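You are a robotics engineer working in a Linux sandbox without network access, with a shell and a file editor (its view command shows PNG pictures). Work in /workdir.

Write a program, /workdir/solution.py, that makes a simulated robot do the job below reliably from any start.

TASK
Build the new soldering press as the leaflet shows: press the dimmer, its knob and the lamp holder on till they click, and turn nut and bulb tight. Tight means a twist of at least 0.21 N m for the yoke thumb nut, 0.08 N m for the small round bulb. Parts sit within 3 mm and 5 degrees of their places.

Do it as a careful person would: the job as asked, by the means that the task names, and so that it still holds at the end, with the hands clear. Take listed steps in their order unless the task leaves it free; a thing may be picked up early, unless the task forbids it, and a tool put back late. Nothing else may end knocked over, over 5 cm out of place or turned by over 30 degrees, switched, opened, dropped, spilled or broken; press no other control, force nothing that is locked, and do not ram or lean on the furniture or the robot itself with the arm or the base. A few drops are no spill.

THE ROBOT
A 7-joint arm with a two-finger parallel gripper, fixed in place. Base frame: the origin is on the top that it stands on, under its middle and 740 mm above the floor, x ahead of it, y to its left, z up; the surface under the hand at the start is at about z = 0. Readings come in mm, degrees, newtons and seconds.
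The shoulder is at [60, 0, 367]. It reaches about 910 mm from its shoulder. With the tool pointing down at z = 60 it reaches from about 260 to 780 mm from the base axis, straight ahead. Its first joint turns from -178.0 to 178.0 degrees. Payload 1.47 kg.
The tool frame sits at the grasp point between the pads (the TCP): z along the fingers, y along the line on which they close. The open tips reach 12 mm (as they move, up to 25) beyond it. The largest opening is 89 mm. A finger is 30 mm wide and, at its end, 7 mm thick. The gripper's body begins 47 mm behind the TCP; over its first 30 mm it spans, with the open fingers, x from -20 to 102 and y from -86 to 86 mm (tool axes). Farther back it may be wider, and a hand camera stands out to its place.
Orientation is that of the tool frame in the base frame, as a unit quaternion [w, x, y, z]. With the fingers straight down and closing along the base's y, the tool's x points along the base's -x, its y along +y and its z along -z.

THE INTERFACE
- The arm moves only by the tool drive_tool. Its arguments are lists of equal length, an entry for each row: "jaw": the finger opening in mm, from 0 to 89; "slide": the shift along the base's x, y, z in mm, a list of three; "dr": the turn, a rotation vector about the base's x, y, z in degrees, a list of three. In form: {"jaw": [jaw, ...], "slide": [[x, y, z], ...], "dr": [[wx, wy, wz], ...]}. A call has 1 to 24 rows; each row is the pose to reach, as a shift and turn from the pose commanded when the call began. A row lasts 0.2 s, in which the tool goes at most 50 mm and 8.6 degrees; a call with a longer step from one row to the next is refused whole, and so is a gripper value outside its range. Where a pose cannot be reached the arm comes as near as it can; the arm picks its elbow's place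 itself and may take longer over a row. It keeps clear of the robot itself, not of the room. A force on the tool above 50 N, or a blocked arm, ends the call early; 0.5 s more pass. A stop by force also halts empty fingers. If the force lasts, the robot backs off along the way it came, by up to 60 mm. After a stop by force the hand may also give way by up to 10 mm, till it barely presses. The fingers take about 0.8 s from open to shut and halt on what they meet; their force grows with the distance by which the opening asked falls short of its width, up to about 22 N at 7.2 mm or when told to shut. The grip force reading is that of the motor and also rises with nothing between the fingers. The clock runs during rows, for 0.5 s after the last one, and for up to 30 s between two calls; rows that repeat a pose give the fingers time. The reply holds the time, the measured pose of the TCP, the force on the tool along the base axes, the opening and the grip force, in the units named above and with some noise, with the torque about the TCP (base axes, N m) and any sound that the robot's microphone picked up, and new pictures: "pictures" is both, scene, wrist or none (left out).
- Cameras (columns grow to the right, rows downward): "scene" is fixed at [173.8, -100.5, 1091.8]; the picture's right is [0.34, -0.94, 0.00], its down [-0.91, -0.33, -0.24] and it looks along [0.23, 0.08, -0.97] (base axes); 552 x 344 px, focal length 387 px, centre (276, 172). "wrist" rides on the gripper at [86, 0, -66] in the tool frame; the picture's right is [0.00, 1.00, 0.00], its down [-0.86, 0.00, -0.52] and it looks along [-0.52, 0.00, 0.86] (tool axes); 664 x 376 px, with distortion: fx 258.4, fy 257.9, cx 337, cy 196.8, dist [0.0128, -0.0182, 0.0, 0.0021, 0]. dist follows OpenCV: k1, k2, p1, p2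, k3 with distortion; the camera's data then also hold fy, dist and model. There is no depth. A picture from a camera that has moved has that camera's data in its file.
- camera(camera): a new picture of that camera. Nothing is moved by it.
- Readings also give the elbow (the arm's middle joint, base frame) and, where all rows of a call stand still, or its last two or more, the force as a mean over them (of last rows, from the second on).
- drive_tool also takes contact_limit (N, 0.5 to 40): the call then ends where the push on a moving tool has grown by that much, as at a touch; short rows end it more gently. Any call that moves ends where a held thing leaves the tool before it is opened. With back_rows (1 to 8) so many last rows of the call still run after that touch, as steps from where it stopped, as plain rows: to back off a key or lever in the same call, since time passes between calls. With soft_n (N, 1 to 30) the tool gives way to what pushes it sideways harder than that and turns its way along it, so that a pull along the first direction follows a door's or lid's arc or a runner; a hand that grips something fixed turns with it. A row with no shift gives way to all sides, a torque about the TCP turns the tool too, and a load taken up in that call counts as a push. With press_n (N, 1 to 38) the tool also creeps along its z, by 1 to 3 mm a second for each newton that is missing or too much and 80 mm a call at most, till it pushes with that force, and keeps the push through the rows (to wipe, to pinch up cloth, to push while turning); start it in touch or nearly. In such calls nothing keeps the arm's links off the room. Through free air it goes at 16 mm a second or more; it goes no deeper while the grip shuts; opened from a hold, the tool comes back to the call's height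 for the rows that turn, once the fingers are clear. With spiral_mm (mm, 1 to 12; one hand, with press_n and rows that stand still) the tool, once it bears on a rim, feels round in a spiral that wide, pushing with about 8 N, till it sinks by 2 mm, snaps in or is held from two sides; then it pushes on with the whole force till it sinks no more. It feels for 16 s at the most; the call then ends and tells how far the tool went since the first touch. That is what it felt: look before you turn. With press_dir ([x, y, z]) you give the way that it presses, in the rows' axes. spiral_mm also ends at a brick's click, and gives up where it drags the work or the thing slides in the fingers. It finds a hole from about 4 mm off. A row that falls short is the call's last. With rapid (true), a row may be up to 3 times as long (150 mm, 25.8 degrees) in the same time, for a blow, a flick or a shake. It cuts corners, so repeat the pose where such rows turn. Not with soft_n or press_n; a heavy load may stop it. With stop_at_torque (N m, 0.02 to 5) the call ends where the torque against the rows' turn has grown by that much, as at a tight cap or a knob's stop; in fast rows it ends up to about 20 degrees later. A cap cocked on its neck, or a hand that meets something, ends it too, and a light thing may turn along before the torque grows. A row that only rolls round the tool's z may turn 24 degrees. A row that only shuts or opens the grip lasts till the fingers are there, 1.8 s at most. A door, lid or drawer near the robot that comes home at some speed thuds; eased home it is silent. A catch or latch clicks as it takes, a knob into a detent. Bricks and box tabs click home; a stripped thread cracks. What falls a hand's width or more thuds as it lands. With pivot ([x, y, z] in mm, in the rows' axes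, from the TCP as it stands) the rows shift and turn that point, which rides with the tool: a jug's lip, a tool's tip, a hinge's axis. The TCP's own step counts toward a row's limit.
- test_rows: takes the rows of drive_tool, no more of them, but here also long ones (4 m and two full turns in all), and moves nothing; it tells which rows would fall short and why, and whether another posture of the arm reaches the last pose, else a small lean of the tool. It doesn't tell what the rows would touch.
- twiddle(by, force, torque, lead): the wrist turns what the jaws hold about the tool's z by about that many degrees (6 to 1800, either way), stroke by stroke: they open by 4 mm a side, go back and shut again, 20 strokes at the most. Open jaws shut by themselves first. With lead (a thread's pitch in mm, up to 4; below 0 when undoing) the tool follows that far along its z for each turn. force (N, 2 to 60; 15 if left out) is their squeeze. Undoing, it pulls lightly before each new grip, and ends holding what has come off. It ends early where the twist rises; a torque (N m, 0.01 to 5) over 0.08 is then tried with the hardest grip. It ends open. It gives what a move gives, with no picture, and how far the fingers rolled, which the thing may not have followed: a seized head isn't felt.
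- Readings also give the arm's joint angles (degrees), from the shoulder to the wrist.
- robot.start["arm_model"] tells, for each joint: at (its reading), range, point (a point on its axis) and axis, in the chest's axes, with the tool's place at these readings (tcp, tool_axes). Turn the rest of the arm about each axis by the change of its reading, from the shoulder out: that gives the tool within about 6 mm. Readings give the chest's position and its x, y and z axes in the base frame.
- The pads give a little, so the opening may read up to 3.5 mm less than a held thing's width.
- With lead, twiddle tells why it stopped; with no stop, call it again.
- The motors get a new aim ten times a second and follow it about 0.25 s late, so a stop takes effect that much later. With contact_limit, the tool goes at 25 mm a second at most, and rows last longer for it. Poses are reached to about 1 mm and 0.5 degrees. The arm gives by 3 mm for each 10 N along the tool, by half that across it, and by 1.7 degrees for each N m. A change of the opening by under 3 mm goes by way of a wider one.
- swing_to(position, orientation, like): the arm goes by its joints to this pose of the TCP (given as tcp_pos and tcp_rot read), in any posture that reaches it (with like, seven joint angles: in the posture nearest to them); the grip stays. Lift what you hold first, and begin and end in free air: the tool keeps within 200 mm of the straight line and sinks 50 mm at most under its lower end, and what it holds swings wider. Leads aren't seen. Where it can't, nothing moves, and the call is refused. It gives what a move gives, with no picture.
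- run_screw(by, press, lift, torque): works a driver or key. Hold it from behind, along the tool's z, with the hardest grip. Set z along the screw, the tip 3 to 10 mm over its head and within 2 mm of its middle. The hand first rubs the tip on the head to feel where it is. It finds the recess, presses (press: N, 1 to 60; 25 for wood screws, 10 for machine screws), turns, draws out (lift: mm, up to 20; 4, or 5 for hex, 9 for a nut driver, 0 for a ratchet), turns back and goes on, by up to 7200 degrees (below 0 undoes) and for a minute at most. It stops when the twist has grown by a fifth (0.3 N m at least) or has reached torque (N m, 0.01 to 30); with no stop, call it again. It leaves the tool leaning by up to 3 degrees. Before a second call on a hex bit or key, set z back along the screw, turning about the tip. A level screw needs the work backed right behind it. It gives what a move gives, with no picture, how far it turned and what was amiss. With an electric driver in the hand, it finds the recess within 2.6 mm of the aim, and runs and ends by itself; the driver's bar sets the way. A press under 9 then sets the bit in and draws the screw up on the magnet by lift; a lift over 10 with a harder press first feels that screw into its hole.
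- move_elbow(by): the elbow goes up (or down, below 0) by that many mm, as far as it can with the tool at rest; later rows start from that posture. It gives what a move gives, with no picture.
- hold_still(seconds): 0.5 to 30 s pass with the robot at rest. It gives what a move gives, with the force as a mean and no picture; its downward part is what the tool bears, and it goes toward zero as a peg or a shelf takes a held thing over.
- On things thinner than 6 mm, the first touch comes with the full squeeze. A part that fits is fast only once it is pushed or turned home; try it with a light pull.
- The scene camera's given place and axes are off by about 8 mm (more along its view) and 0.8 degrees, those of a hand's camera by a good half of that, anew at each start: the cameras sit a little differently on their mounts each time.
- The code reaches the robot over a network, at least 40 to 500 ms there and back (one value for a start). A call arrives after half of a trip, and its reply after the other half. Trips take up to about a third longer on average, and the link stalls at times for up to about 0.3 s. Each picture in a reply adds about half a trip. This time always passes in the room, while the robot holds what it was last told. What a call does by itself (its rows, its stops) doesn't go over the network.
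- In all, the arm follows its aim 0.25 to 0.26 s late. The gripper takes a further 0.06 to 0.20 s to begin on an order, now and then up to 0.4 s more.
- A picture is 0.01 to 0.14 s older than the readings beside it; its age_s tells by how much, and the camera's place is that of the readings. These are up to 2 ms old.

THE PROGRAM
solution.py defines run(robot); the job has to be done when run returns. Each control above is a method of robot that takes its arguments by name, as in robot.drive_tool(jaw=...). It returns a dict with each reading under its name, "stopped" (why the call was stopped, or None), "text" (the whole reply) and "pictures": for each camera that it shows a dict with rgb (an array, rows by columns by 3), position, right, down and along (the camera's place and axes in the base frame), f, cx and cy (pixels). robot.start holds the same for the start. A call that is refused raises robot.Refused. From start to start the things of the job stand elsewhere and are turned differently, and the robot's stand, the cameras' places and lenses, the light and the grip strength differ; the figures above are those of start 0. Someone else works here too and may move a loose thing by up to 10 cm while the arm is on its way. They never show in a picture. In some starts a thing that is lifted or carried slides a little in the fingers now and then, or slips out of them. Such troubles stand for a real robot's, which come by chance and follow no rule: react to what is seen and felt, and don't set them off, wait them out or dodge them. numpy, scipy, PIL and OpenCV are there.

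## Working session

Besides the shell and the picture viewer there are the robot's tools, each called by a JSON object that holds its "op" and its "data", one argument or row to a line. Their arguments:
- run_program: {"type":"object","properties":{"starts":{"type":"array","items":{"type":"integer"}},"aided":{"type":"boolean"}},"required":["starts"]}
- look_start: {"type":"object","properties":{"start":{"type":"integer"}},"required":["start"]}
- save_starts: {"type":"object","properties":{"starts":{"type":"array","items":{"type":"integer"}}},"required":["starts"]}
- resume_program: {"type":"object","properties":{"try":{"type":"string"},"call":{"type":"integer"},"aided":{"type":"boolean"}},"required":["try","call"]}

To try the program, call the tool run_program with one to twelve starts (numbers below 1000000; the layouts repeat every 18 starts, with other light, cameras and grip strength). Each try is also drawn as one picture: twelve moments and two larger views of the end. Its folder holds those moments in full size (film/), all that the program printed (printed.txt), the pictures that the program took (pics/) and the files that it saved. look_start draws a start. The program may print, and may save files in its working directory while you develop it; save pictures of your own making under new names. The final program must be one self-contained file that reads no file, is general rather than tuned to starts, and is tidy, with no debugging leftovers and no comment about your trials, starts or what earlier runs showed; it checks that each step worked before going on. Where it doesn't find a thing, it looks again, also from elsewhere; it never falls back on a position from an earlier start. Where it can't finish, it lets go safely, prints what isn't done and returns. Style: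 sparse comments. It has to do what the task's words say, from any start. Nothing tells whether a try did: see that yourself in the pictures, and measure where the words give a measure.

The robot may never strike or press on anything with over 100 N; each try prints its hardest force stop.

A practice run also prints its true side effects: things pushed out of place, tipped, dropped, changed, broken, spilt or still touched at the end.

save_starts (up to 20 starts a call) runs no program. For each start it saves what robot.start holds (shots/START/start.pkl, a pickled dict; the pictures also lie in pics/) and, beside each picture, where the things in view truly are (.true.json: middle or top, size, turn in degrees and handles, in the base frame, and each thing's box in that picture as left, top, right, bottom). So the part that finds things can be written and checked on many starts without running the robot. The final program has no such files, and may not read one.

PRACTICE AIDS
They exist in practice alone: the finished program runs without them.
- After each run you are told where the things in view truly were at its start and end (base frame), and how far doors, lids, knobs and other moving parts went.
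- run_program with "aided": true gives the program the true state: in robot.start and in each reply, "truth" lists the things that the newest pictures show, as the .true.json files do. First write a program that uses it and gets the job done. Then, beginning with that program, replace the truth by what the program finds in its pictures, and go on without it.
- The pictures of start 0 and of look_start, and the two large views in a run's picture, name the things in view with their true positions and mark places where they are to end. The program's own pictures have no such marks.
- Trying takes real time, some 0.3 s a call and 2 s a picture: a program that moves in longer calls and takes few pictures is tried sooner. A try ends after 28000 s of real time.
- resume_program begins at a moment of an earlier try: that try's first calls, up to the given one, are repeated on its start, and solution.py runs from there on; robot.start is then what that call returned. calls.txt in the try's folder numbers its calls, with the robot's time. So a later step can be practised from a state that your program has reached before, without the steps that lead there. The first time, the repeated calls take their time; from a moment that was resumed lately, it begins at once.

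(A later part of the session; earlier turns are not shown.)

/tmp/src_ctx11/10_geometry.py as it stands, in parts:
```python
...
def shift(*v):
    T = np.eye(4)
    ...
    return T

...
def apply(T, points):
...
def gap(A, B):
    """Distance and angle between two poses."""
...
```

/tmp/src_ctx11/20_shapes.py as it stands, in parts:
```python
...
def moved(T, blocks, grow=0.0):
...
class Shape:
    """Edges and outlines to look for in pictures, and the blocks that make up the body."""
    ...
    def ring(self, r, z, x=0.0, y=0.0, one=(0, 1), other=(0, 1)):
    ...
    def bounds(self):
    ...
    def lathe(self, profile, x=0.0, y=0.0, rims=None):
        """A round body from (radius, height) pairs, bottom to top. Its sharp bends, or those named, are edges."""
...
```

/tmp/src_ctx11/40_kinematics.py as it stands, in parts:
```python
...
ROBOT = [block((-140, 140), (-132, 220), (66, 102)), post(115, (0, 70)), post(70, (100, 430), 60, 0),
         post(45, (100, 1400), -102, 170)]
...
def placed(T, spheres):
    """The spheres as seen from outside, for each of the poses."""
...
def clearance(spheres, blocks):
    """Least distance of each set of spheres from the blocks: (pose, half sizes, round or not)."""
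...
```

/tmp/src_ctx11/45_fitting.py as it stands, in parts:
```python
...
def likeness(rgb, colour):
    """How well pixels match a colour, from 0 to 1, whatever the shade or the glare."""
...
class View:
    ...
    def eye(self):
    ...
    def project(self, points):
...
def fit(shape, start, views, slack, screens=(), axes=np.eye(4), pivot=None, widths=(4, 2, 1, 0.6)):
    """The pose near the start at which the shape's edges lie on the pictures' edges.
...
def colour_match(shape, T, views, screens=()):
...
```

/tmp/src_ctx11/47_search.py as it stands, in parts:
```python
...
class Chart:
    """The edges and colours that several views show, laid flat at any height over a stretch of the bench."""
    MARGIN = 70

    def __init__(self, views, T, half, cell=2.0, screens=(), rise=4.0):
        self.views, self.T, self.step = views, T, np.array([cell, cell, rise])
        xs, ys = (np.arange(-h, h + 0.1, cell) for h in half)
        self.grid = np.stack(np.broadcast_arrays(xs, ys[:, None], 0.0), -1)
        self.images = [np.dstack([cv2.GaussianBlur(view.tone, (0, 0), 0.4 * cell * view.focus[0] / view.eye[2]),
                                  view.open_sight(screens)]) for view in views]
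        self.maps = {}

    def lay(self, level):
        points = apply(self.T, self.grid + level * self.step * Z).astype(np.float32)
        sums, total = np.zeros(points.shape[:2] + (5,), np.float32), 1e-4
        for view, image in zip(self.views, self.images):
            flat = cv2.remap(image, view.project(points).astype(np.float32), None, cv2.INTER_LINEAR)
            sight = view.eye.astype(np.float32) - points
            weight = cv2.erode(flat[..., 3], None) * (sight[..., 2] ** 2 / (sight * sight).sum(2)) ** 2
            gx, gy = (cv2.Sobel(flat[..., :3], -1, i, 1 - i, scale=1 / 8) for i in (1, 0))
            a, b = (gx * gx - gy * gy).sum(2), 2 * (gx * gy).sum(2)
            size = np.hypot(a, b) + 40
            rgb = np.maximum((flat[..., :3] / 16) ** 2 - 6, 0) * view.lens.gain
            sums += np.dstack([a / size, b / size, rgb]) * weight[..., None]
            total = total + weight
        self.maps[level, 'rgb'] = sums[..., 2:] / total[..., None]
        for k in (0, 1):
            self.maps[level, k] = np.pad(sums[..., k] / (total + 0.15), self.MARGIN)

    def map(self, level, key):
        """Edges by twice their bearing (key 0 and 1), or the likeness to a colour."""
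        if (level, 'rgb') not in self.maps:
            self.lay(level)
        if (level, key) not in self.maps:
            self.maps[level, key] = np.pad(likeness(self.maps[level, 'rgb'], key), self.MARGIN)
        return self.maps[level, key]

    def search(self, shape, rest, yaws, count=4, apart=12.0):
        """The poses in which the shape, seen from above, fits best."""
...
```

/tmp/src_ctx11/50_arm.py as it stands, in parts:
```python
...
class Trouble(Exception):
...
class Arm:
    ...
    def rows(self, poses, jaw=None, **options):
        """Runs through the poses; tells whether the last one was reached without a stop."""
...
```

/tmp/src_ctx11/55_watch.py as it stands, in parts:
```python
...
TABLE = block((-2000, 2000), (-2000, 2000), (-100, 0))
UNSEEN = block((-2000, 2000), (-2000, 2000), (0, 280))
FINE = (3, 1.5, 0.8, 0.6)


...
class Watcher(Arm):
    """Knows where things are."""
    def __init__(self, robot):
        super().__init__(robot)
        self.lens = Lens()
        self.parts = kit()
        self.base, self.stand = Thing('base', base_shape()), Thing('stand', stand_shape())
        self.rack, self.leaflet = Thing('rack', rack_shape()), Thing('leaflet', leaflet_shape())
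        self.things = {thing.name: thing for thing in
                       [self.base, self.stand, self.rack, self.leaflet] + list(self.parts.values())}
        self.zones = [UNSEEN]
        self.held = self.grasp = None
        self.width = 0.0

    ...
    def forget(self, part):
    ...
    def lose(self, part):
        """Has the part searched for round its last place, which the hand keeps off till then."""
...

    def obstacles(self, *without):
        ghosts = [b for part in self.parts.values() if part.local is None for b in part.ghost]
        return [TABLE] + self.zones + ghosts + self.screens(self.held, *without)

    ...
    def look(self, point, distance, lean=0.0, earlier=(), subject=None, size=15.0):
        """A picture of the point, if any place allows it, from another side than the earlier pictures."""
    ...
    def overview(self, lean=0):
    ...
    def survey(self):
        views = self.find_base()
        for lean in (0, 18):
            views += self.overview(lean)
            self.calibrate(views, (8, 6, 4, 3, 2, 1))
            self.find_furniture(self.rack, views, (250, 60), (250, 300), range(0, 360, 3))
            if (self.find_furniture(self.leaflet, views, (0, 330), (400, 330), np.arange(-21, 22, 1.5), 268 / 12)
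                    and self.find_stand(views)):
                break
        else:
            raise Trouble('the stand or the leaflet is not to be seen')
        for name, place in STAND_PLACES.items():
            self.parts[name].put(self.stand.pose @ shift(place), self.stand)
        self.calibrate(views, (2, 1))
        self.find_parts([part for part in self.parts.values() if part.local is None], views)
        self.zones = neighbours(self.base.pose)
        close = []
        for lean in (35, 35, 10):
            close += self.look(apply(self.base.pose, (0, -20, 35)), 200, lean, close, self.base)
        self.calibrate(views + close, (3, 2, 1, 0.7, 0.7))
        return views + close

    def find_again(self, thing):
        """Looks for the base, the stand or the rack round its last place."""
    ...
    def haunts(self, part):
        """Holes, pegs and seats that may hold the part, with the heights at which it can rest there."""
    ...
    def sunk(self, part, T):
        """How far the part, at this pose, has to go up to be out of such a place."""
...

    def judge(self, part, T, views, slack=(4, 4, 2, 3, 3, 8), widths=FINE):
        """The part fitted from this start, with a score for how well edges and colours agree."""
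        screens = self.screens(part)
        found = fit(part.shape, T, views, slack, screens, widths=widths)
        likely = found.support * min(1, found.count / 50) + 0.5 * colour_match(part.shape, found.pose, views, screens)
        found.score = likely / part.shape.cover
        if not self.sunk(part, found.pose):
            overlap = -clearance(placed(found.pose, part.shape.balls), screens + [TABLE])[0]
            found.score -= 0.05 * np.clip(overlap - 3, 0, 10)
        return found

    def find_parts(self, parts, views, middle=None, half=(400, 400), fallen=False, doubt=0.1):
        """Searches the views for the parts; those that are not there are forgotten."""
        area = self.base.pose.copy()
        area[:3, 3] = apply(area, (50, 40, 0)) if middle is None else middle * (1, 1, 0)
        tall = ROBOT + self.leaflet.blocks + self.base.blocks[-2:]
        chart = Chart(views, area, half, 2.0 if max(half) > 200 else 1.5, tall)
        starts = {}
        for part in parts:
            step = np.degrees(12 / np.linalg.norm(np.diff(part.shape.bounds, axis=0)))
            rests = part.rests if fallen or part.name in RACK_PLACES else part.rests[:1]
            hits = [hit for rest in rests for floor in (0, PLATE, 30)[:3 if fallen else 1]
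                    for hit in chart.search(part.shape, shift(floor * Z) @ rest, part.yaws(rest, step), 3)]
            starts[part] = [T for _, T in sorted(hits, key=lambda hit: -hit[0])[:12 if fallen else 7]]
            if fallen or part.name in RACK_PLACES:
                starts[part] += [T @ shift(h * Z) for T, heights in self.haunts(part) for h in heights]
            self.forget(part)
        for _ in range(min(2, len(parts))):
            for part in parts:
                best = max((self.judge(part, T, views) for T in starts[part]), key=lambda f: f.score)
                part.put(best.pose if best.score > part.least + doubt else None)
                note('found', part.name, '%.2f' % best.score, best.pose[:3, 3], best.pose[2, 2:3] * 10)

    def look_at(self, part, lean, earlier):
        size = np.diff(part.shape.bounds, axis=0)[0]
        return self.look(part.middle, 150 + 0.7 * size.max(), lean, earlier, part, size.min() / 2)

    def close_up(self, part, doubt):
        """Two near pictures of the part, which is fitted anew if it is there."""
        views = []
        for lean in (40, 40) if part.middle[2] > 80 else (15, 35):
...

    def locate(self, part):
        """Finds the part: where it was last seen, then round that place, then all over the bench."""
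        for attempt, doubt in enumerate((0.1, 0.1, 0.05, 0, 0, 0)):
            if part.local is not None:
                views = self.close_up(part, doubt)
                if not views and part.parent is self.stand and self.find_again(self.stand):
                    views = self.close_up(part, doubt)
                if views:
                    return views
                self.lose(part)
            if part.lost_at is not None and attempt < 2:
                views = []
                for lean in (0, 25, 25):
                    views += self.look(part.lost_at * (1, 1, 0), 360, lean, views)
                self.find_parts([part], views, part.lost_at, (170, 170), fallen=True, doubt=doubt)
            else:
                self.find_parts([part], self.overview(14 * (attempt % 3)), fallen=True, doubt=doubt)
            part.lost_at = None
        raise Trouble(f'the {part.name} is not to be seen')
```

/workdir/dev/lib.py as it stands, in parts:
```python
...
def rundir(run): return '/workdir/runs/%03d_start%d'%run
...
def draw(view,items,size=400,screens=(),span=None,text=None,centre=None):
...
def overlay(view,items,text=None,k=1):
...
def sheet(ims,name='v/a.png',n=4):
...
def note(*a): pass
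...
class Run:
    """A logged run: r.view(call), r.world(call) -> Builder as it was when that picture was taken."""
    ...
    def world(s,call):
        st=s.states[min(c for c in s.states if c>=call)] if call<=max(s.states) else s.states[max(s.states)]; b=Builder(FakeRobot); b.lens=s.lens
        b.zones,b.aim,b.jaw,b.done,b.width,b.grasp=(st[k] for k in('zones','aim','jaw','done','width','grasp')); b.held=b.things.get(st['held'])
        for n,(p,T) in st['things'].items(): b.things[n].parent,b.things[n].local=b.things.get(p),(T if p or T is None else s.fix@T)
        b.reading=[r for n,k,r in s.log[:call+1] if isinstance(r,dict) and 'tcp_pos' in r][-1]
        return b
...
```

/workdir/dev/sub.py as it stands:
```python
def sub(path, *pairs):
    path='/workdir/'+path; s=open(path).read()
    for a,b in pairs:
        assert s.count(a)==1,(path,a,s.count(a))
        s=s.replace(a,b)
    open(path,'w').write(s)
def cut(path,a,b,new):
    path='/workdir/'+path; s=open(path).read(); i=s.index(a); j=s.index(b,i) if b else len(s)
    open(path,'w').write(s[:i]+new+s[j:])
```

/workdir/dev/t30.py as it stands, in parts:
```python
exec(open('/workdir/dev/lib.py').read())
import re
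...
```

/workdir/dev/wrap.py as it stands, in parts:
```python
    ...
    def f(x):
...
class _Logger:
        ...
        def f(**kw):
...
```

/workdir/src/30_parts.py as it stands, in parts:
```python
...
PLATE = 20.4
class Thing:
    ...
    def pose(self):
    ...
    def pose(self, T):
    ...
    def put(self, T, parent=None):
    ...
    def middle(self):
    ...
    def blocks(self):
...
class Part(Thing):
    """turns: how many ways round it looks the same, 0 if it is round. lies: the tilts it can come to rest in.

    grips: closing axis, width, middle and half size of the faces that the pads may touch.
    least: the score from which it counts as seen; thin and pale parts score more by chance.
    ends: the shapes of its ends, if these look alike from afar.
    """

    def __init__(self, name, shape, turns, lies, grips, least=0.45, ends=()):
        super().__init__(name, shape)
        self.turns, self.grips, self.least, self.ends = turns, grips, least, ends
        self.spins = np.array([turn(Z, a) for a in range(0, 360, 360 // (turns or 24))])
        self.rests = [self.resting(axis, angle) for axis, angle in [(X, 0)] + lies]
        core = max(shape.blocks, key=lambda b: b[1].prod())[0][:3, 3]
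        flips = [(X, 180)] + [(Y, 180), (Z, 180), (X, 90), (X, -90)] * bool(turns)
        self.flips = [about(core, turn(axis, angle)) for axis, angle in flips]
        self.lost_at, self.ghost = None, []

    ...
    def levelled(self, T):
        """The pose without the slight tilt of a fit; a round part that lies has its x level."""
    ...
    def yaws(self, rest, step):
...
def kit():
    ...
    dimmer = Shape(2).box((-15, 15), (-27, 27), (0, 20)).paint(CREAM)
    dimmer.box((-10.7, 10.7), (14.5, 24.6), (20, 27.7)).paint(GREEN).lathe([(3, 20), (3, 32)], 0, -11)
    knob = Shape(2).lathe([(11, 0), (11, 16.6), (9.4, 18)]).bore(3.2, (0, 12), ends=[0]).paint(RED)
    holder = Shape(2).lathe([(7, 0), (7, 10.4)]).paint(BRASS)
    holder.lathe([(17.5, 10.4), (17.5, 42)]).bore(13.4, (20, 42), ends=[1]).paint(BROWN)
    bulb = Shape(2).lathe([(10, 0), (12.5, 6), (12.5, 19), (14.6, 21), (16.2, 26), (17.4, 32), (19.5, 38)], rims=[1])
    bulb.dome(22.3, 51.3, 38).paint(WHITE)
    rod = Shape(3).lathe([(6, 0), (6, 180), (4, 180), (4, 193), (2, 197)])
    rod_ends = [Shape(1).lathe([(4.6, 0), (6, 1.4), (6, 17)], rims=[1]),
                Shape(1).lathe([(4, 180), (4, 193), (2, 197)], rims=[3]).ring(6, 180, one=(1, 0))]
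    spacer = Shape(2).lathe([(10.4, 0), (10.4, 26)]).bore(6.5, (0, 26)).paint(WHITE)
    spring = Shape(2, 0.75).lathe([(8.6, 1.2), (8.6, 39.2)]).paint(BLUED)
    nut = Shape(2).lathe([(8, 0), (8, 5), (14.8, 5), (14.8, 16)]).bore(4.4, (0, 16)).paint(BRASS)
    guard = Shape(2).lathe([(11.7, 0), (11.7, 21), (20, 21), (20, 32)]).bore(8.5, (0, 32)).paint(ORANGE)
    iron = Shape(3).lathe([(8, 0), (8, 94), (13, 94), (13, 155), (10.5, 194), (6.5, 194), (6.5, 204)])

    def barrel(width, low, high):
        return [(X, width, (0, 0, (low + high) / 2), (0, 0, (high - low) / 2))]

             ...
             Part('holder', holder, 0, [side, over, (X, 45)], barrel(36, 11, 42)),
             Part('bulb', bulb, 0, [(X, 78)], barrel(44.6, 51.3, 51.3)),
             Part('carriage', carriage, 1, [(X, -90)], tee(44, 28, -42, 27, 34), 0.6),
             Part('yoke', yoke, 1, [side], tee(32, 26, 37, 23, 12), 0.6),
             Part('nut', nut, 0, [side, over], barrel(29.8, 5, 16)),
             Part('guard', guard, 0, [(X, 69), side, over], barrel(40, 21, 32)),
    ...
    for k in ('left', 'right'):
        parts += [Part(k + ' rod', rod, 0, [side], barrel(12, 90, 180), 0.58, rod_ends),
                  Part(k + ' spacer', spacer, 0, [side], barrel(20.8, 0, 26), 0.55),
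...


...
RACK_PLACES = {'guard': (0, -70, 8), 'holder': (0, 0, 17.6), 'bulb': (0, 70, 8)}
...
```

```bash
cd /workdir; cat > /tmp/e2.py <<'E'
exec(open('/workdir/dev/sub.py').read())
sub('src/47_search.py',
('''laid flat at any height over a stretch of the bench."""
''','''laid flat at any height over a stretch of the bench.

    With a chart of the past, only what is new counts.
    """
'''),
("""screens=(), rise=4.0):
        self.views, self.T, self.step = views, T, np.array([cell, cell, rise])
""","""screens=(), rise=4.0, past=None):
        self.views, self.T, self.step, self.past = views, T, np.array([cell, cell, rise]), past
"""),
("        self.maps = {}\n","        self.layers, self.maps = {}, {}\n"),
("""        self.maps[level, 'rgb'] = sums[..., 2:] / total[..., None]
        for k in (0, 1):
            self.maps[level, k] = np.pad(sums[..., k] / (total + 0.15), self.MARGIN)
""","""        return sums[..., :2] / (total[..., None] + 0.15), sums[..., 2:] / total[..., None]
"""),
("""        if (level, 'rgb') not in self.maps:
            self.lay(level)
        if (level, key) not in self.maps:
            self.maps[level, key] = np.pad(likeness(self.maps[level, 'rgb'], key), self.MARGIN)
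""","""        if level not in self.layers:
            self.layers[level] = self.lay(level)
        if (level, key) not in self.maps:
            edges, rgb = self.layers[level]
            now = np.pad(edges[..., key] if key in (0, 1) else likeness(rgb, key), self.MARGIN)
            self.maps[level, key] = now - self.past.map(level, key) if self.past else now
"""))
cut('src/55_watch.py','    def judge(','    def locate(','''    def judge(self, part, T, views, slack=(4, 4, 2, 3, 3, 8), widths=FINE):
        """The part fitted from this start, with a score for how well edges and colours agree."""
        screens = self.screens(part)
        found = fit(part.shape, T, views, slack, screens, widths=widths)
        colour = min(0.5 * colour_match(part.shape, found.pose, views, screens), found.support)
        found.score = (found.support * min(1, found.count / 50) + colour) / part.shape.cover
        if not self.sunk(part, found.pose):
            overlap = -clearance(placed(found.pose, part.shape.balls), screens + [TABLE])[0]
            found.score -= 0.05 * np.clip(overlap - 3, 0, 10)
        return found

    def way_up(self, part, found, views):
        """This fit, or that of the part flipped over if clearly more edges bear that out."""
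        def evidence(f):
            return (f.support - 0.25) * f.count + 3 * (f is found) + 3 * (f.pose[2, 2] > 0.9)

        return max([found] + [self.judge(part, found.pose @ flip, views) for flip in part.flips], key=evidence)

    def novelty(self, part, T, views):
        """The fit, scored without the edges that were there before any part was moved."""
        found = self.judge(part, T, views)
        if self.first_views:
            old = fit(part.shape, found.pose, self.first_views, [0.3] * 6, self.first_blocks, widths=FINE[2:])
            found.score -= max(0, old.support - 0.15) * min(1, old.count / 50)
        return found

    def find_parts(self, parts, views, middle=None, half=(400, 400), fallen=False, doubt=0.1):
        """Searches the views for the parts; those that are not there are forgotten."""
        area = self.base.pose.copy()
        area[:3, 3] = apply(area, (50, 40, 0)) if middle is None else middle * (1, 1, 0)
        cell, tall = 2.0 if max(half) > 200 else 1.5, ROBOT + self.leaflet.blocks + self.base.blocks[-2:]
        past = Chart(self.first_views, area, half, cell, tall + self.first_blocks) if self.first_views else None
        others = [b for part in self.parts.values() if part not in parts for b in part.blocks]
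        chart = Chart(views, area, half, cell, tall + others * fallen, past=past)
        starts = {}
        for part in parts:
            step = np.degrees(12 / np.linalg.norm(np.diff(part.shape.bounds, axis=0)))
            rests = part.rests if fallen or part.name in RACK_PLACES else part.rests[:1]
            hits = [hit for rest in rests for floor in (0, PLATE, 30)[:3 if fallen else 1]
                    for hit in chart.search(part.shape, shift(floor * Z) @ rest, part.yaws(rest, step), 3)]
            starts[part] = [T for _, T in sorted(hits, key=lambda hit: -hit[0])[:16 if fallen else 7]]
            if fallen or part.name in RACK_PLACES:
                starts[part] += [T @ shift(h * Z) for T, heights in self.haunts(part) for h in heights]
            self.forget(part)
        for _ in range(min(2, len(parts))):
            for part in parts:
                best = max((self.novelty(part, T, views) for T in starts[part]), key=lambda f: f.score)
                part.put(best.pose if best.score > part.least + doubt else None)
                note('found', part.name, '%.2f' % best.score, best.pose[:3, 3], best.pose[2, 2:3] * 10)

    def close_up(self, part, doubt):
        """Near pictures of the part, which is fitted anew if it is there; one that lies is seen from its ends too."""
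        views, size = [], np.diff(part.shape.bounds, axis=0)[0]
        for lean in (40, 40) if part.middle[2] > 80 else (15, 35):
            views += self.look(part.middle, 150 + 0.7 * size.max(), lean, views, part, size.min() / 2)
        fits = [self.judge(part, shift(6 * d) @ part.pose, views) for d in (0 * X, X, -X, Y, -Y)]
        best = self.way_up(part, max(fits, key=lambda f: f.score), views)
        note('close', part.name, len(views), 'score %.2f support %.2f n %d' % (best.score, best.support, best.count), gap(best.pose, part.pose), best.pose[2, 2:])
        if best.score < part.least + doubt:
            return None
        part.pose = best.pose
        if best.pose[2, 2] < 0.9:
            for end in part.shape.bounds[:, 2]:
                views += self.look(apply(part.pose, end * Z), 155, 40, views, size=5)
            fits = [self.judge(part, part.pose @ shift(d * Z), views) for d in (0, -5, 5, -10, 10)]
            best = self.way_up(part, max(fits, key=lambda f: f.support), views)
            note('ends', part.name, len(views), 'score %.2f support %.2f n %d' % (best.score, best.support, best.count), gap(best.pose, part.pose), best.pose[2, 2:] * 10)
        part.pose = part.levelled(best.pose)
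        return views

''')
sub('src/55_watch.py',
("        self.zones = [UNSEEN]\n","        self.zones = [UNSEEN]\n        self.first_views, self.first_blocks = [], []\n"),
("""        return views + close
""","""        self.first_views = views + close
        self.first_blocks = moved(np.eye(4), [b for part in self.parts.values() for b in part.blocks], 4)
"""))
sub('src/30_parts.py',
("    ends: the shapes of its ends, if these look alike from afar.\n",""),
("grips, least=0.45, ends=()):","grips, least=0.45):"),
("self.turns, self.grips, self.least, self.ends = turns, grips, least, ends","self.turns, self.grips, self.least = turns, grips, least"),
("""    rod_ends = [Shape(1).lathe([(4.6, 0), (6, 1.4), (6, 17)], rims=[1]),
                Shape(1).lathe([(4, 180), (4, 193), (2, 197)], rims=[3]).ring(6, 180, one=(1, 0))]
""",""),
("rod, 0, [side], barrel(12, 90, 180), 0.58, rod_ends)","rod, 0, [side, (X, 83), (X, 76), (X, 67)], barrel(12, 90, 180), 0.58)"))
sub('dev/lib.py',
("""        b.reading=[r for""","""        c0=[m['call'] for m in s.marks if m['kind']=='state'][0]
        if call>c0:
            b.first_views=[v for c,v in s.views.items() if 0<c<=c0]; w=s.world(c0); b.first_blocks=moved(np.eye(4),[x for p in w.parts.values() for x in p.blocks],4)
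        b.reading=[r for"""))
E
python /tmp/e2.py; grep -nE "found|INJ|close|slipped" runs/033_start29/notes.txt | grep rod | head -20;  grep -nE "found|INJ|close|slipped" runs/033_start33/notes.txt | grep rod | head -8; grep -nE "found|INJ|close|slipped" runs/033_start35/notes.txt | grep spacer | head -12; grep -nE "found|INJ|close|slipped" runs/033_start30/notes.txt | grep nut | head -12
```

```text
236:607/877s close left rod 2 score 0.86 support 0.61 n 261 (0.6 0.0) [1.0 3.6]
253:657/953s close right rod 2 score 1.01 support 0.76 n 280 (0.8 0.0) [1.0 3.4]
258:670/975s drag INJECTED DROP right rod [580.4 247.5 274.5] in base [-80.2 15.5 274.7]
260:right rod: the right rod slipped out of the fingers
267:695/1010s found right rod 0.57 [584.3 415.7 3.8] [0.1]
268:714/1034s found right rod 0.62 [713.8 268.4 1.7] [0.2]
269:731/1060s found right rod 0.45 [517.1 230.4 29.8] [10.0]
270:748/1085s found right rod 0.70 [662.8 307.5 27.5] [-0.2]
271:756/1102s close right rod 2 score 0.64 support 0.39 n 255 (2.7 0.4) [-0.0 29.9]
281:790/1156s found right rod 0.49 [702.1 262.6 27.1] [0.2]
282:807/1178s found right rod 0.77 [675.6 292.7 29.1] [0.0]
283:815/1194s close right rod 2 score 0.67 support 0.42 n 291 (0.3 0.4) [0.0 29.2]
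286:842/1238s close right rod 2 score 0.62 support 0.65 n 116 (13.0 0.7) [0.0 27.3]
287:853/1250s found right rod 0.41 [657.8 359.6 32.5] [10.0]
288:872/1272s found right rod 0.73 [669.9 312.1 11.6] [0.1]
289:878/1284s close right rod 2 score 0.36 support 0.44 n 150 (7.4 1.2) [-0.0 16.6]
290:897/1305s found right rod 0.62 [671.0 316.0 3.9] [0.0]
291:914/1330s found right rod 0.64 [697.3 268.6 26.6] [-0.2]
292:922/1350s close right rod 2 score 0.69 support 0.66 n 149 (6.8 0.6) [-0.0 25.5]
302:957/1411s found right rod 0.57 [859.5 322.1 2.1] [0.1]
257:660/922s close left rod 2 score 0.86 support 0.61 n 284 (0.6 0.1) [1.0 3.6]
262:674/944s drag INJECTED DROP left rod [535.5 -304.6 216.6] in base [-81.0 34.7 217.1]
264:left rod: the left rod slipped out of the fingers
270:699/976s found left rod 0.73 [642.1 -418.2 -2.1] [0.3]
271:705/985s close left rod 2 score 0.00 support 0.00 n 0 (6.0 0.0) [0.0 -2.1]
272:716/1004s found left rod 0.48 [489.7 -286.3 59.3] [10.0]
273:734/1026s found left rod 0.91 [744.1 -387.9 3.3] [0.2]
274:740/1037s close left rod 2 score 0.86 support 0.62 n 186 (2.3 1.0) [0.0 2.8]
270:639/882s close left spacer 2 score 0.91 support 0.74 n 158 (0.4 0.4) [1.0 29.7]
275:650/900s drag INJECTED DROP left spacer [250.1 43.7 149.1] in base [-248.7 -62.3 148.4]
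277:left spacer: the left spacer slipped out of the fingers
285:674/929s found left spacer 0.62 [239.0 186.7 2.4] [10.0]
286:692/947s found left spacer 0.53 [877.5 -216.8 -3.0] [10.0]
287:709/968s found left spacer 0.46 [649.4 10.0 37.9] [0.3]
288:728/993s found left spacer 0.48 [884.4 -217.7 -2.0] [10.0]
289:747/1016s found left spacer 0.48 [878.9 -216.4 -4.9] [10.0]
290:764/1038s found left spacer 0.42 [648.4 12.1 34.9] [0.2]
299:792/1077s found left spacer 0.54 [628.9 -38.6 44.9] [0.6]
300:811/1100s found left spacer 0.55 [877.3 -217.1 -3.0] [10.0]
301:828/1123s found left spacer 0.46 [649.4 9.9 37.7] [0.4]
9:22/25s found nut 0.92 [376.5 -175.8 -0.7] [10.0]
19:22/25s found nut 0.92 [376.5 -175.8 -0.7] [10.0]
309:767/1154s close nut 2 score 0.97 support 0.71 n 170 (1.7 4.6) [1.0 0.2]
314:779/1173s drag INJECTED DROP nut [374.6 -176.9 67.5] in base [-4.2 -130.7 67.9]
315:nut: the nut slipped out of the fingers
322:804/1208s found nut 0.65 [364.1 -143.3 -4.2] [10.0]
323:812/1227s close nut 2 score 0.77 support 0.64 n 176 (2.1 2.6) [1.0 -5.9]
343:869/1317s found nut 0.62 [482.5 -196.2 46.2] [-1.2]
344:876/1328s close nut 2 score 0.57 support 0.21 n 124 (4.8 7.2) [-0.2 45.7]
354:904/1372s found nut 0.57 [410.9 -96.8 45.9] [0.0]
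355:911/1382s close nut 2 score 0.47 support 0.12 n 184 (3.9 5.9) [0.0 49.6]
356:923/1404s found nut 0.73 [509.6 -48.4 208.8] [10.0]
```

```bash
cd /workdir; cat > dev/t34.py <<'E'
exec(open('/workdir/dev/lib.py').read())
def note(*a):
    if a[0]=='found': print('  ',*a)
def search(n,s,call,name,k,local=True):
    r=Run(n,s); cs=sorted(c for c in r.views if c<=call)[-k:]; V=[r.views[c] for c in cs]
    b=r.world(call); p=b.parts[name]; lost=r.states[cs[-1]]['lost'][name]
    t=time.time(); print(s,call,name,lost)
    if local: b.find_parts([p],V,lost,(170,170),fallen=True,doubt=-1)
    else: b.find_parts([p],V,fallen=True,doubt=-1)
    print('   %.1fs'%(time.time()-t))
    V=sorted(V,key=lambda v:np.linalg.norm(v.project(p.middle)-v.centre))[:2]
    return [draw(v,[(p.shape,p.pose)],330,span=200,centre=p.middle,text='%d %d'%(s,call)) for v in V]
if __name__=='__main__':
    ims=[]
    for a in [(33,29,695,'right rod',3),(33,29,714,'right rod',6,False),(33,29,731,'right rod',6,False),(33,29,748,'right rod',6,False),(33,33,699,'left rod',3),(33,33,734,'left rod',6,False),(33,35,674,'left spacer',3),(33,35,692,'left spacer',6,False),(33,30,804,'nut',3),(33,30,869,'nut',3)]:
        ims+=search(*a)
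    sheet(ims,n=4)
E
python dev/t34.py
```

```text
29 695 right rod [582.2 247.1 439.4]
   found right rod 0.63 [442.61 337.33  12.58] [1.77]
   14.9s
29 714 right rod None
   found right rod 0.70 [422.83 354.66   5.63] [2.23]
   66.3s
29 731 right rod None
   found right rod 0.78 [423.43 353.24   6.09] [2.13]
   40.4s
29 748 right rod None
   found right rod 0.72 [415.36 361.39   4.09] [2.24]
   50.3s
33 699 left rod [ 541.7 -302.6  383.3]
   found left rod 0.64 [ 427.67 -426.41   14.71] [0.9]
   12.6s
33 734 left rod None
   found left rod 0.69 [ 560.29 -306.97   31.55] [-0.76]
   45.2s
35 674 left spacer [265.7  39.4 180.7]
   found left spacer 0.61 [267.92 219.63  10.63] [0.01]
   3.0s
35 692 left spacer None
   found left spacer 0.67 [ 964.68 -124.74   38.64] [2.4]
   9.0s
30 804 nut [ 375.1 -176.8   98.3]
   found nut 0.73 [356.69 -94.22  35.3 ] [0.64]
   3.3s
30 869 nut [509.3  -48.46 226.5 ]
   found nut 0.54 [509.95 -48.65 207.58] [10.]
   3.8s
```

View /workdir/v/a.png

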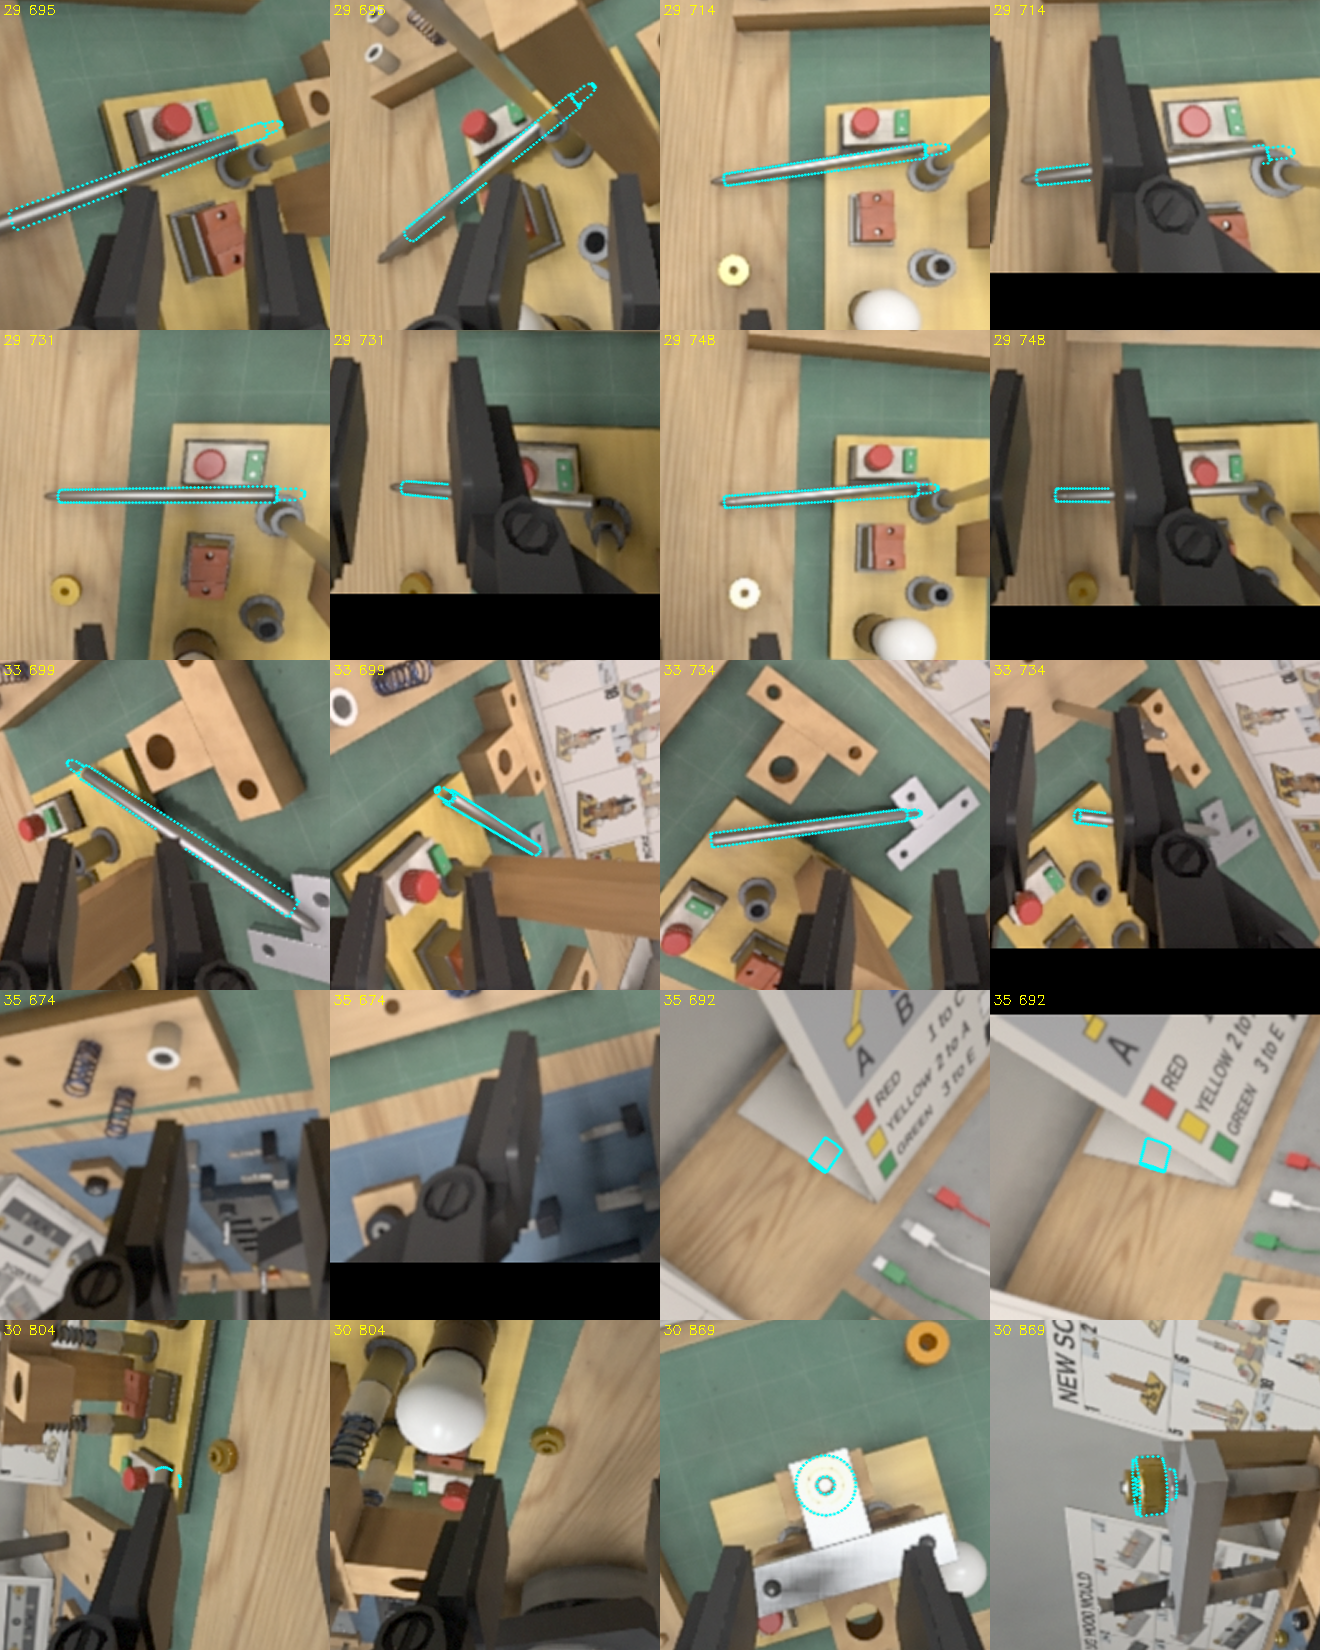

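```bash
cd /workdir; cat > dev/t35.py <<'E'
exec(open('/workdir/dev/lib.py').read())
_n=Watcher.novelty; rows=[]
def nov(self,part,T,views):
    f=_n(self,part,T,views); j=self.judge(part,T,views)
    rows.append((f.score,j.score,f.support,f.count,colour_match(part.shape,f.pose,views,self.screens(part)),*apply(f.pose,part.shape.middle),f.pose[2,2])); return f
Watcher.novelty=nov
def search(n,s,call,name,k,local=True,top=5):
    r=Run(n,s); cs=sorted(c for c in r.views if c<=call)[-k:]; V=[r.views[c] for c in cs]
    b=r.world(call); p=b.parts[name]; lost=r.states[cs[-1]]['lost'][name]; rows.clear()
    if local: b.find_parts([p],V,lost,(170,170),fallen=True,doubt=-1)
    else: b.find_parts([p],V,fallen=True,doubt=-1)
    print(s,call,name); print(np.array(sorted(rows)[::-1][:top]))
    return r,b,V
if __name__=='__main__':
    search(33,30,804,'nut',3,top=8); search(33,30,869,'nut',3); r,b,V=search(33,35,674,'left spacer',3); r,b,V2=search(33,35,692,'left spacer',6,False)
    sheet([overlay(v,[]) for v in V+V2[:3]],n=2)
E
python dev/t35.py; ls runs/033_start35
```

```text
30 804 nut
[[   0.73    0.73    0.43   93.      0.6   362.17  -88.42   35.81    0.06]
 [   0.65    0.65    0.62  252.      0.21  363.76 -143.07    3.79    1.  ]
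 [   0.51    0.51    0.26   65.      0.5   512.69  -48.97  235.79    1.  ]
 [   0.39    0.39    0.19   68.      0.5   507.5   -45.79  216.72    1.  ]
 [   0.36    0.36    0.24  278.      0.24  362.66 -146.23   34.98    0.99]
 [   0.33    0.33    0.19  269.      0.29  434.16 -212.83   15.17   -0.07]
 [   0.33    0.33    0.23  241.      0.2   365.11 -145.1    27.46    1.  ]
 [   0.32    0.32    0.23   78.      0.52  355.93  -63.38   35.39   -0.02]]
30 869 nut
[[   0.54    0.54    0.53   96.      0.01  509.97  -48.73  215.58    1.  ]
 [   0.43    0.43    0.22  167.      0.56  486.63 -214.85   37.66    0.15]
 [   0.39    0.39    0.2   219.      0.73  489.27 -211.7    37.59   -0.1 ]
 [   0.34    0.34    0.17  205.      0.74  487.39 -211.35   41.93   -0.11]
 [   0.3     0.3     0.15  162.      0.57  496.18 -207.69   29.13    1.  ]]
35 674 left spacer
[[  0.61   0.61   0.35  52.     0.52 258.1  211.11  10.65   0.  ]
 [  0.55   0.55   0.34  52.     0.44 267.85 202.28  30.9   -0.01]
 [  0.55   0.55   0.33  52.     0.43 267.84 201.23  40.57  -0.01]
 [  0.53   0.53   0.27  83.     0.5  237.91 185.56  44.04   1.  ]
 [  0.5    0.5    0.29  52.     0.42 258.43 212.66  40.62   0.  ]]
35 692 left spacer
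[[   0.67    0.67    0.37  163.      0.61  973.38 -133.88   41.77    0.24]
 [   0.46    0.46    0.23  105.      0.62  971.91 -137.03   30.27    0.05]
 [   0.37    0.37    0.18  147.      0.63  929.29 -174.15   40.16    0.  ]
 [   0.36    0.36    0.25   94.      0.23  246.05  180.34   34.69    1.  ]
 [   0.34    0.34    0.91    5.      0.5   554.8   291.48   13.5     1.  ]]
calls.txt
film
film.png
log.pkl
marks.pkl
notes.txt
pics
printed.txt
solution.py
```

View /workdir/v/a.png

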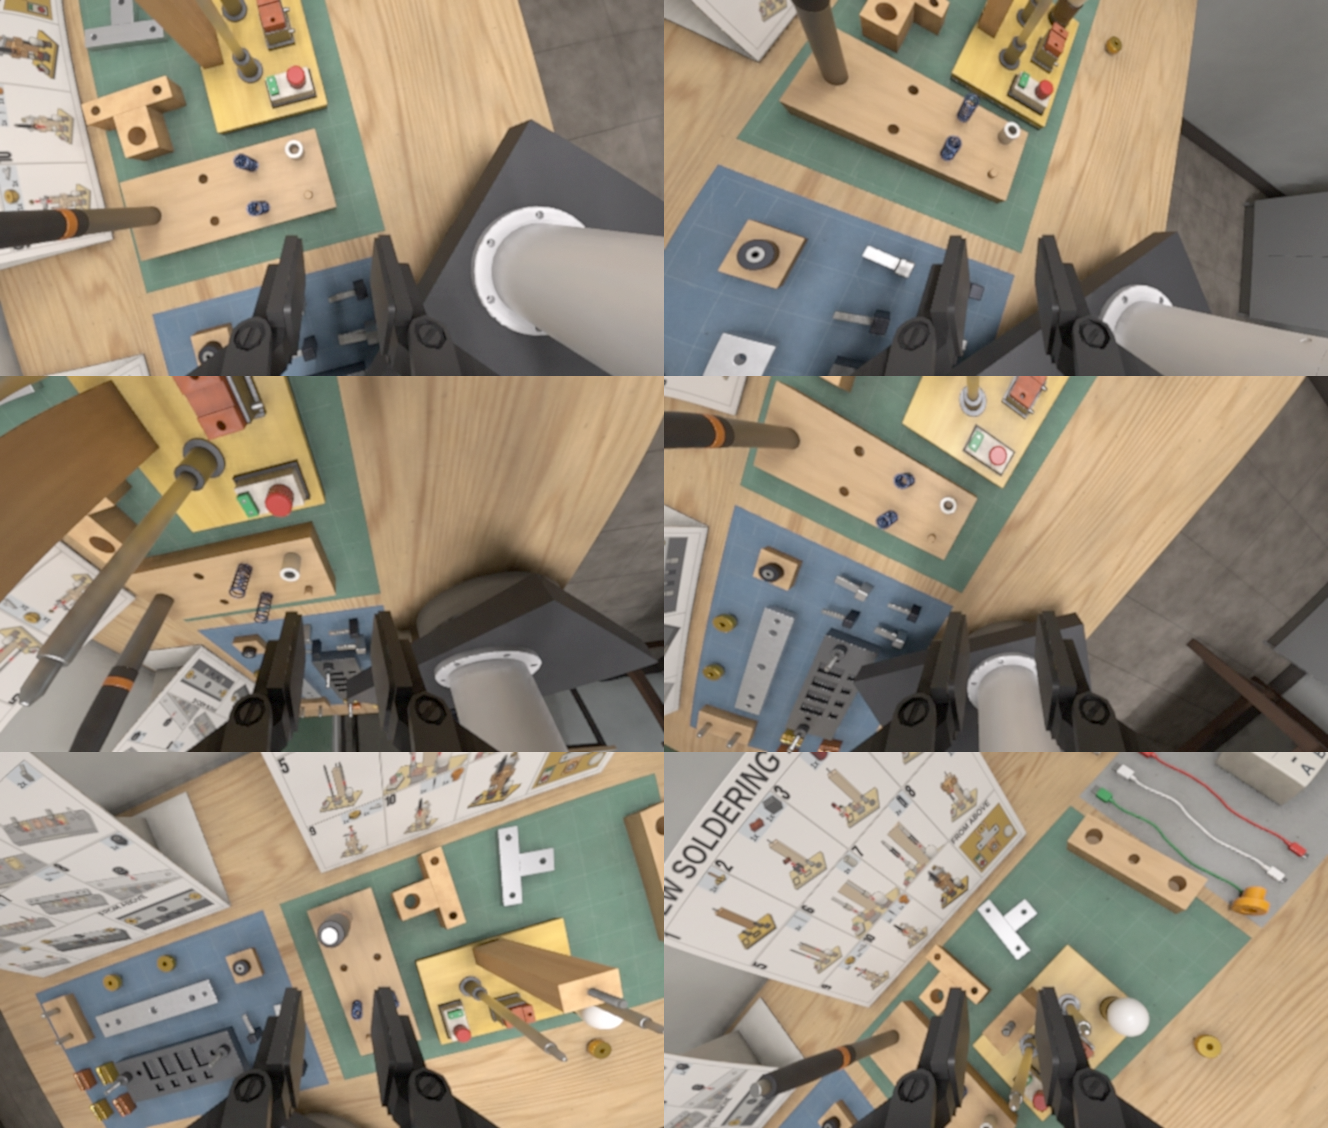

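```bash
cd /workdir; cat > /tmp/e3.py <<'E'
exec(open('/workdir/dev/sub.py').read())
cut('src/55_watch.py','    def novelty(','    def close_up(','''    def starts(self, part, chart, rests, floors, count):
        step = np.degrees(12 / np.linalg.norm(np.diff(part.shape.bounds, axis=0)))
        hits = [hit for rest, floor in product(rests, floors)
                for hit in chart.search(part.shape, shift(floor * Z) @ rest, part.yaws(rest, step), 3)]
        return ([T for _, T in sorted(hits, key=lambda hit: -hit[0])[:count]]
                + [T @ shift(h * Z) for T, heights in self.haunts(part) for h in heights if len(rests) > 1])

    def find_parts(self, parts, views):
        chart = Chart(views, self.base.pose @ shift(BENCH), (400, 400), 2.0, self.towers())
        starts = [self.starts(part, chart, part.rests[:None if part.name in RACK_PLACES else 1], [0], 7)
                  for part in parts]
        for part, some in list(zip(parts, starts)) * 2:
            best = max((self.judge(part, T, views) for T in some), key=lambda f: f.score)
            part.put(best.pose if best.score > part.least + 0.1 else None)
            note('found', part.name, '%.2f' % best.score, best.pose[:3, 3], best.pose[2, 2:3] * 10)

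    def leads(self, part, views, middle, half, least):
        """Where a lost part may lie, going by the edges that were not there at first."""
        area, cell = shift(*(middle - self.base.pose[:3, 3])[:2], 0) @ self.base.pose, 1.5 if half < 200 else 2.0
        past = Chart(self.first_views, area, (half, half), cell, self.towers() + self.first_blocks)
        others = [b for other in self.parts.values() for b in other.blocks]
        chart = Chart(views, area, (half, half), cell, self.towers() + others, past=past)
        fits = [self.judge(part, T, views) for T in self.starts(part, chart, part.rests, (0, PLATE, 30), 16)]
        for found in fits:
            old = fit(part.shape, found.pose, self.first_views, [0.3] * 6, self.first_blocks, widths=FINE[2:])
            found.score -= max(0, old.support - 0.15) * min(1, old.count / 50)
        places = []
        for found in sorted(fits, key=lambda f: -f.score):
            places.append(apply(found.pose, part.shape.middle))
            if found.score > least and all(np.linalg.norm(places[-1] - place) > 12 for place in places[:-1]):
                note('found', part.name, '%.2f' % found.score, places[-1], found.pose[2, 2:3] * 10)
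                yield found.pose

''')
cut('src/55_watch.py','    def locate(',None,'''    def locate(self, part):
        """Finds the part: where it was last seen, then round that place, then all over the bench."""
        if part.local is not None:
            views = self.close_up(part, 0.1)
            if not views and part.parent is self.stand and self.find_again(self.stand):
                views = self.close_up(part, 0.1)
            if views:
                return views
            self.lose(part)
        for lean, doubt in ((None, 0.1), (0, 0.1), (28, 0.05), (None, 0), (14, 0)):
            if lean is not None:
                views, middle, half = self.overview(lean), apply(self.base.pose, BENCH), 400
            elif part.lost_at is not None:
                views, middle, half = [], part.lost_at, 180
                for tilt in (0, 25, 25):
                    views += self.look(middle * (1, 1, 0), 360, tilt, views)
            else:
                continue
            for T in list(self.leads(part, views, middle, half, part.least + doubt - 0.05))[:3]:
                part.put(T)
                views = self.close_up(part, doubt)
                if views:
                    return views
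                part.put(None)
        raise Trouble(f'the {part.name} is not to be seen')
''')
sub('src/55_watch.py',
("FINE = (3, 1.5, 0.8, 0.6)\n","BENCH = (50, 40, 0)  # the middle of the work place, seen from the base\nFINE = (3, 1.5, 0.8, 0.6)\n"),
("""    def obstacles(self, *without):""","""    def towers(self):
        return ROBOT + self.leaflet.blocks + self.base.blocks[-2:]

    def obstacles(self, *without):"""),
("""            overlap = -clearance(placed(found.pose, part.shape.balls), screens + [TABLE])[0]
            found.score -= 0.05 * np.clip(overlap - 3, 0, 10)
""","""            afloat = clearance(placed(found.pose, part.shape.balls), screens + [TABLE])[0]
            found.score -= np.interp(afloat, (-13, -3, 5, 15), (0.5, 0, 0, 0.2))
"""))
E
python /tmp/e3.py
cat > dev/t34.py <<'E'
exec(open('/workdir/dev/lib.py').read())
def note(*a):
    if a[0]=='found': print('  ',*a)
def search(n,s,call,name,k,local=True):
    r=Run(n,s); cs=sorted(c for c in r.views if c<=call)[-k:]; V=[r.views[c] for c in cs]
    b=r.world(call); p=b.parts[name]; lost=r.states[cs[-1]]['lost'][name]; p.put(None)
    t=time.time(); print(s,call,name,lost)
    L=list(b.leads(p,V,lost,180,p.least-0.05) if local else b.leads(p,V,apply(b.base.pose,BENCH),400,p.least-0.05))
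    print('   %.1fs'%(time.time()-t))
if __name__=='__main__':
    import re
    for s in map(int,sys.argv[1:]):
        seen=set(); L=open(rundir((33,s))+'/notes.txt').read().splitlines()
        for i,l in enumerate(L):
            if 'slipped' in l and not l[0].isdigit():
                name=l.split(':')[0]; f=[x for x in L[i:] if ' found '+name in x]
                if not f: continue
                print('OLD',f[0]); search(33,s,int(f[0].split('/')[0]),name,3)
E
(python dev/t34.py 29 30 32 >/tmp/a.txt & python dev/t34.py 33 34 35 > /tmp/b.txt; wait); cat /tmp/a.txt /tmp/b.txt | grep -v "^[0-9]" | tr -s ' '
```

```text
OLD 77/126s found anvil 0.59 [490.9 -102.3 14.6] [-0.2]
 found anvil 0.59 [497.89 -84.59 14.4 ] [-0.17]
 5.9s
OLD 293/436s found knob 0.87 [459.1 108.5 19.4] [10.0]
 found knob 0.87 [458.97 109.01 28.48] [9.99]
 3.2s
OLD 399/585s found holder 0.77 [357.5 -78.2 16.8] [1.2]
 found holder 0.77 [340.91 -90.82 19.38] [1.2]
 found holder 0.42 [426.55 166.79 44.23] [9.93]
 6.4s
OLD 695/1010s found right rod 0.57 [584.3 415.7 3.8] [0.1]
 found right rod 0.63 [516.92 274.99 29.97] [1.77]
 found right rod 0.59 [480.04 306.03 20.22] [-0.9]
 found right rod 0.59 [489.63 292.52 28.61] [2.43]
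 found right rod 0.54 [473.13 305.92 30.4 ] [0.72]
 14.4s
OLD 531/765s found left spacer 0.85 [420.3 -0.9 19.6] [10.0]
 found left spacer 0.85 [420.79 -1. 32.68] [9.99]
 3.4s
OLD 804/1208s found nut 0.65 [364.1 -143.3 -4.2] [10.0]
 found nut 0.65 [ 363.75 -143.08 3.78] [9.99]
 found nut 0.63 [366.58 -92.43 35.89] [0.77]
 found nut 0.51 [512.69 -48.97 235.79] [10.]
 3.6s
OLD 78/118s found anvil 0.91 [532.6 -464.3 -0.7] [10.0]
 found anvil 0.91 [ 532.4 -464.83 18.32] [10.]
 5.0s
OLD 122/175s found anvil 0.39 [600.7 -137.1 66.0] [-9.2]
 5.5s
OLD 341/477s found holder 1.05 [240.6 -335.7 18.0] [0.1]
 found holder 1.06 [ 247.38 -315.85 18.26] [0.1]
 5.6s
OLD 614/861s found right rod 0.93 [371.4 42.6 2.8] [10.0]
 found right rod 0.93 [371.26 42.11 101.3 ] [10.]
 found right rod 0.82 [371.19 42.06 130.29] [10.]
 13.2s
OLD 862/1240s found carriage 1.19 [547.6 35.8 -0.1] [10.0]
 found carriage 1.19 [527.58 16.26 16.98] [10.]
 4.8s
OLD 1075/1702s found iron 1.01 [422.8 104.0 35.5] [10.0]
 found iron 1.01 [422.6 104.24 137.49] [10.]
 found iron 0.56 [554.96 91.64 32.38] [0.31]
 5.4s
OLD 78/127s found anvil 0.74 [407.1 -150.9 -0.6] [10.0]
 found anvil 0.74 [ 407.66 -150.94 18.25] [10.]
 6.6s
OLD 153/222s found nest 0.94 [259.4 -182.9 -0.6] [10.0]
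 found nest 1.01 [ 259.41 -182.86 4.94] [-10.]
 3.9s
OLD 306/443s found holder 0.98 [344.4 -496.8 17.3] [0.1]
 found holder 0.99 [ 323.52 -494.1 17.48] [0.09]
 found holder 0.44 [ 361.22 -254.4 50.28] [9.95]
 6.9s
OLD 699/976s found left rod 0.73 [642.1 -418.2 -2.1] [0.3]
 found left rod 0.64 [ 500.51 -360.68 23.58] [0.9]
 found left rod 0.55 [ 485.43 -371. 25.83] [0.38]
 15.5s
OLD 89/131s found anvil 0.83 [377.2 10.7 13.9] [0.3]
 found anvil 0.83 [374.09 29.49 14.5 ] [0.31]
 6.1s
OLD 190/274s found nest 0.92 [468.1 -467.5 -0.1] [10.0]
 found nest 1.02 [ 468.35 -467.57 5.28] [-10.]
 found nest 0.55 [ 470.06 -481.61 6.45] [9.95]
 3.5s
OLD 270/392s found dimmer 0.99 [223.2 -564.0 -0.3] [10.0]
 found dimmer 0.99 [ 223.3 -563.9 15.62] [10.]
 found dimmer 0.71 [ 229.09 -575.1 14.6 ] [9.95]
 8.2s
OLD 348/504s found knob 0.77 [506.1 -221.2 30.2] [0.2]
 found knob 0.78 [ 505.43 -212.78 30.79] [-0.17]
 found knob 0.53 [ 506.15 -188.76 8.74] [10.]
 3.0s
OLD 76/120s found anvil 0.92 [376.3 -197.4 14.4] [0.4]
 found anvil 0.90 [ 365.35 -207.69 18.52] [9.99]
 5.8s
OLD 247/362s found dimmer 0.95 [605.9 -189.5 -0.1] [10.0]
 found dimmer 0.95 [ 606.31 -189.76 15.87] [10.]
 found dimmer 0.56 [ 596.79 -197.17 16.04] [9.99]
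 8.8s
OLD 568/786s found left rod 0.80 [447.1 -32.4 20.8] [10.0]
 found left rod 0.80 [447.42 -35.1 119.18] [10.]
 found left rod 0.63 [447.53 -38.99 152.11] [9.95]
 14.3s
OLD 674/929s found left spacer 0.62 [239.0 186.7 2.4] [10.0]
 found left spacer 0.61 [258.08 211.1 10.85] [0.01]
 2.7s
```

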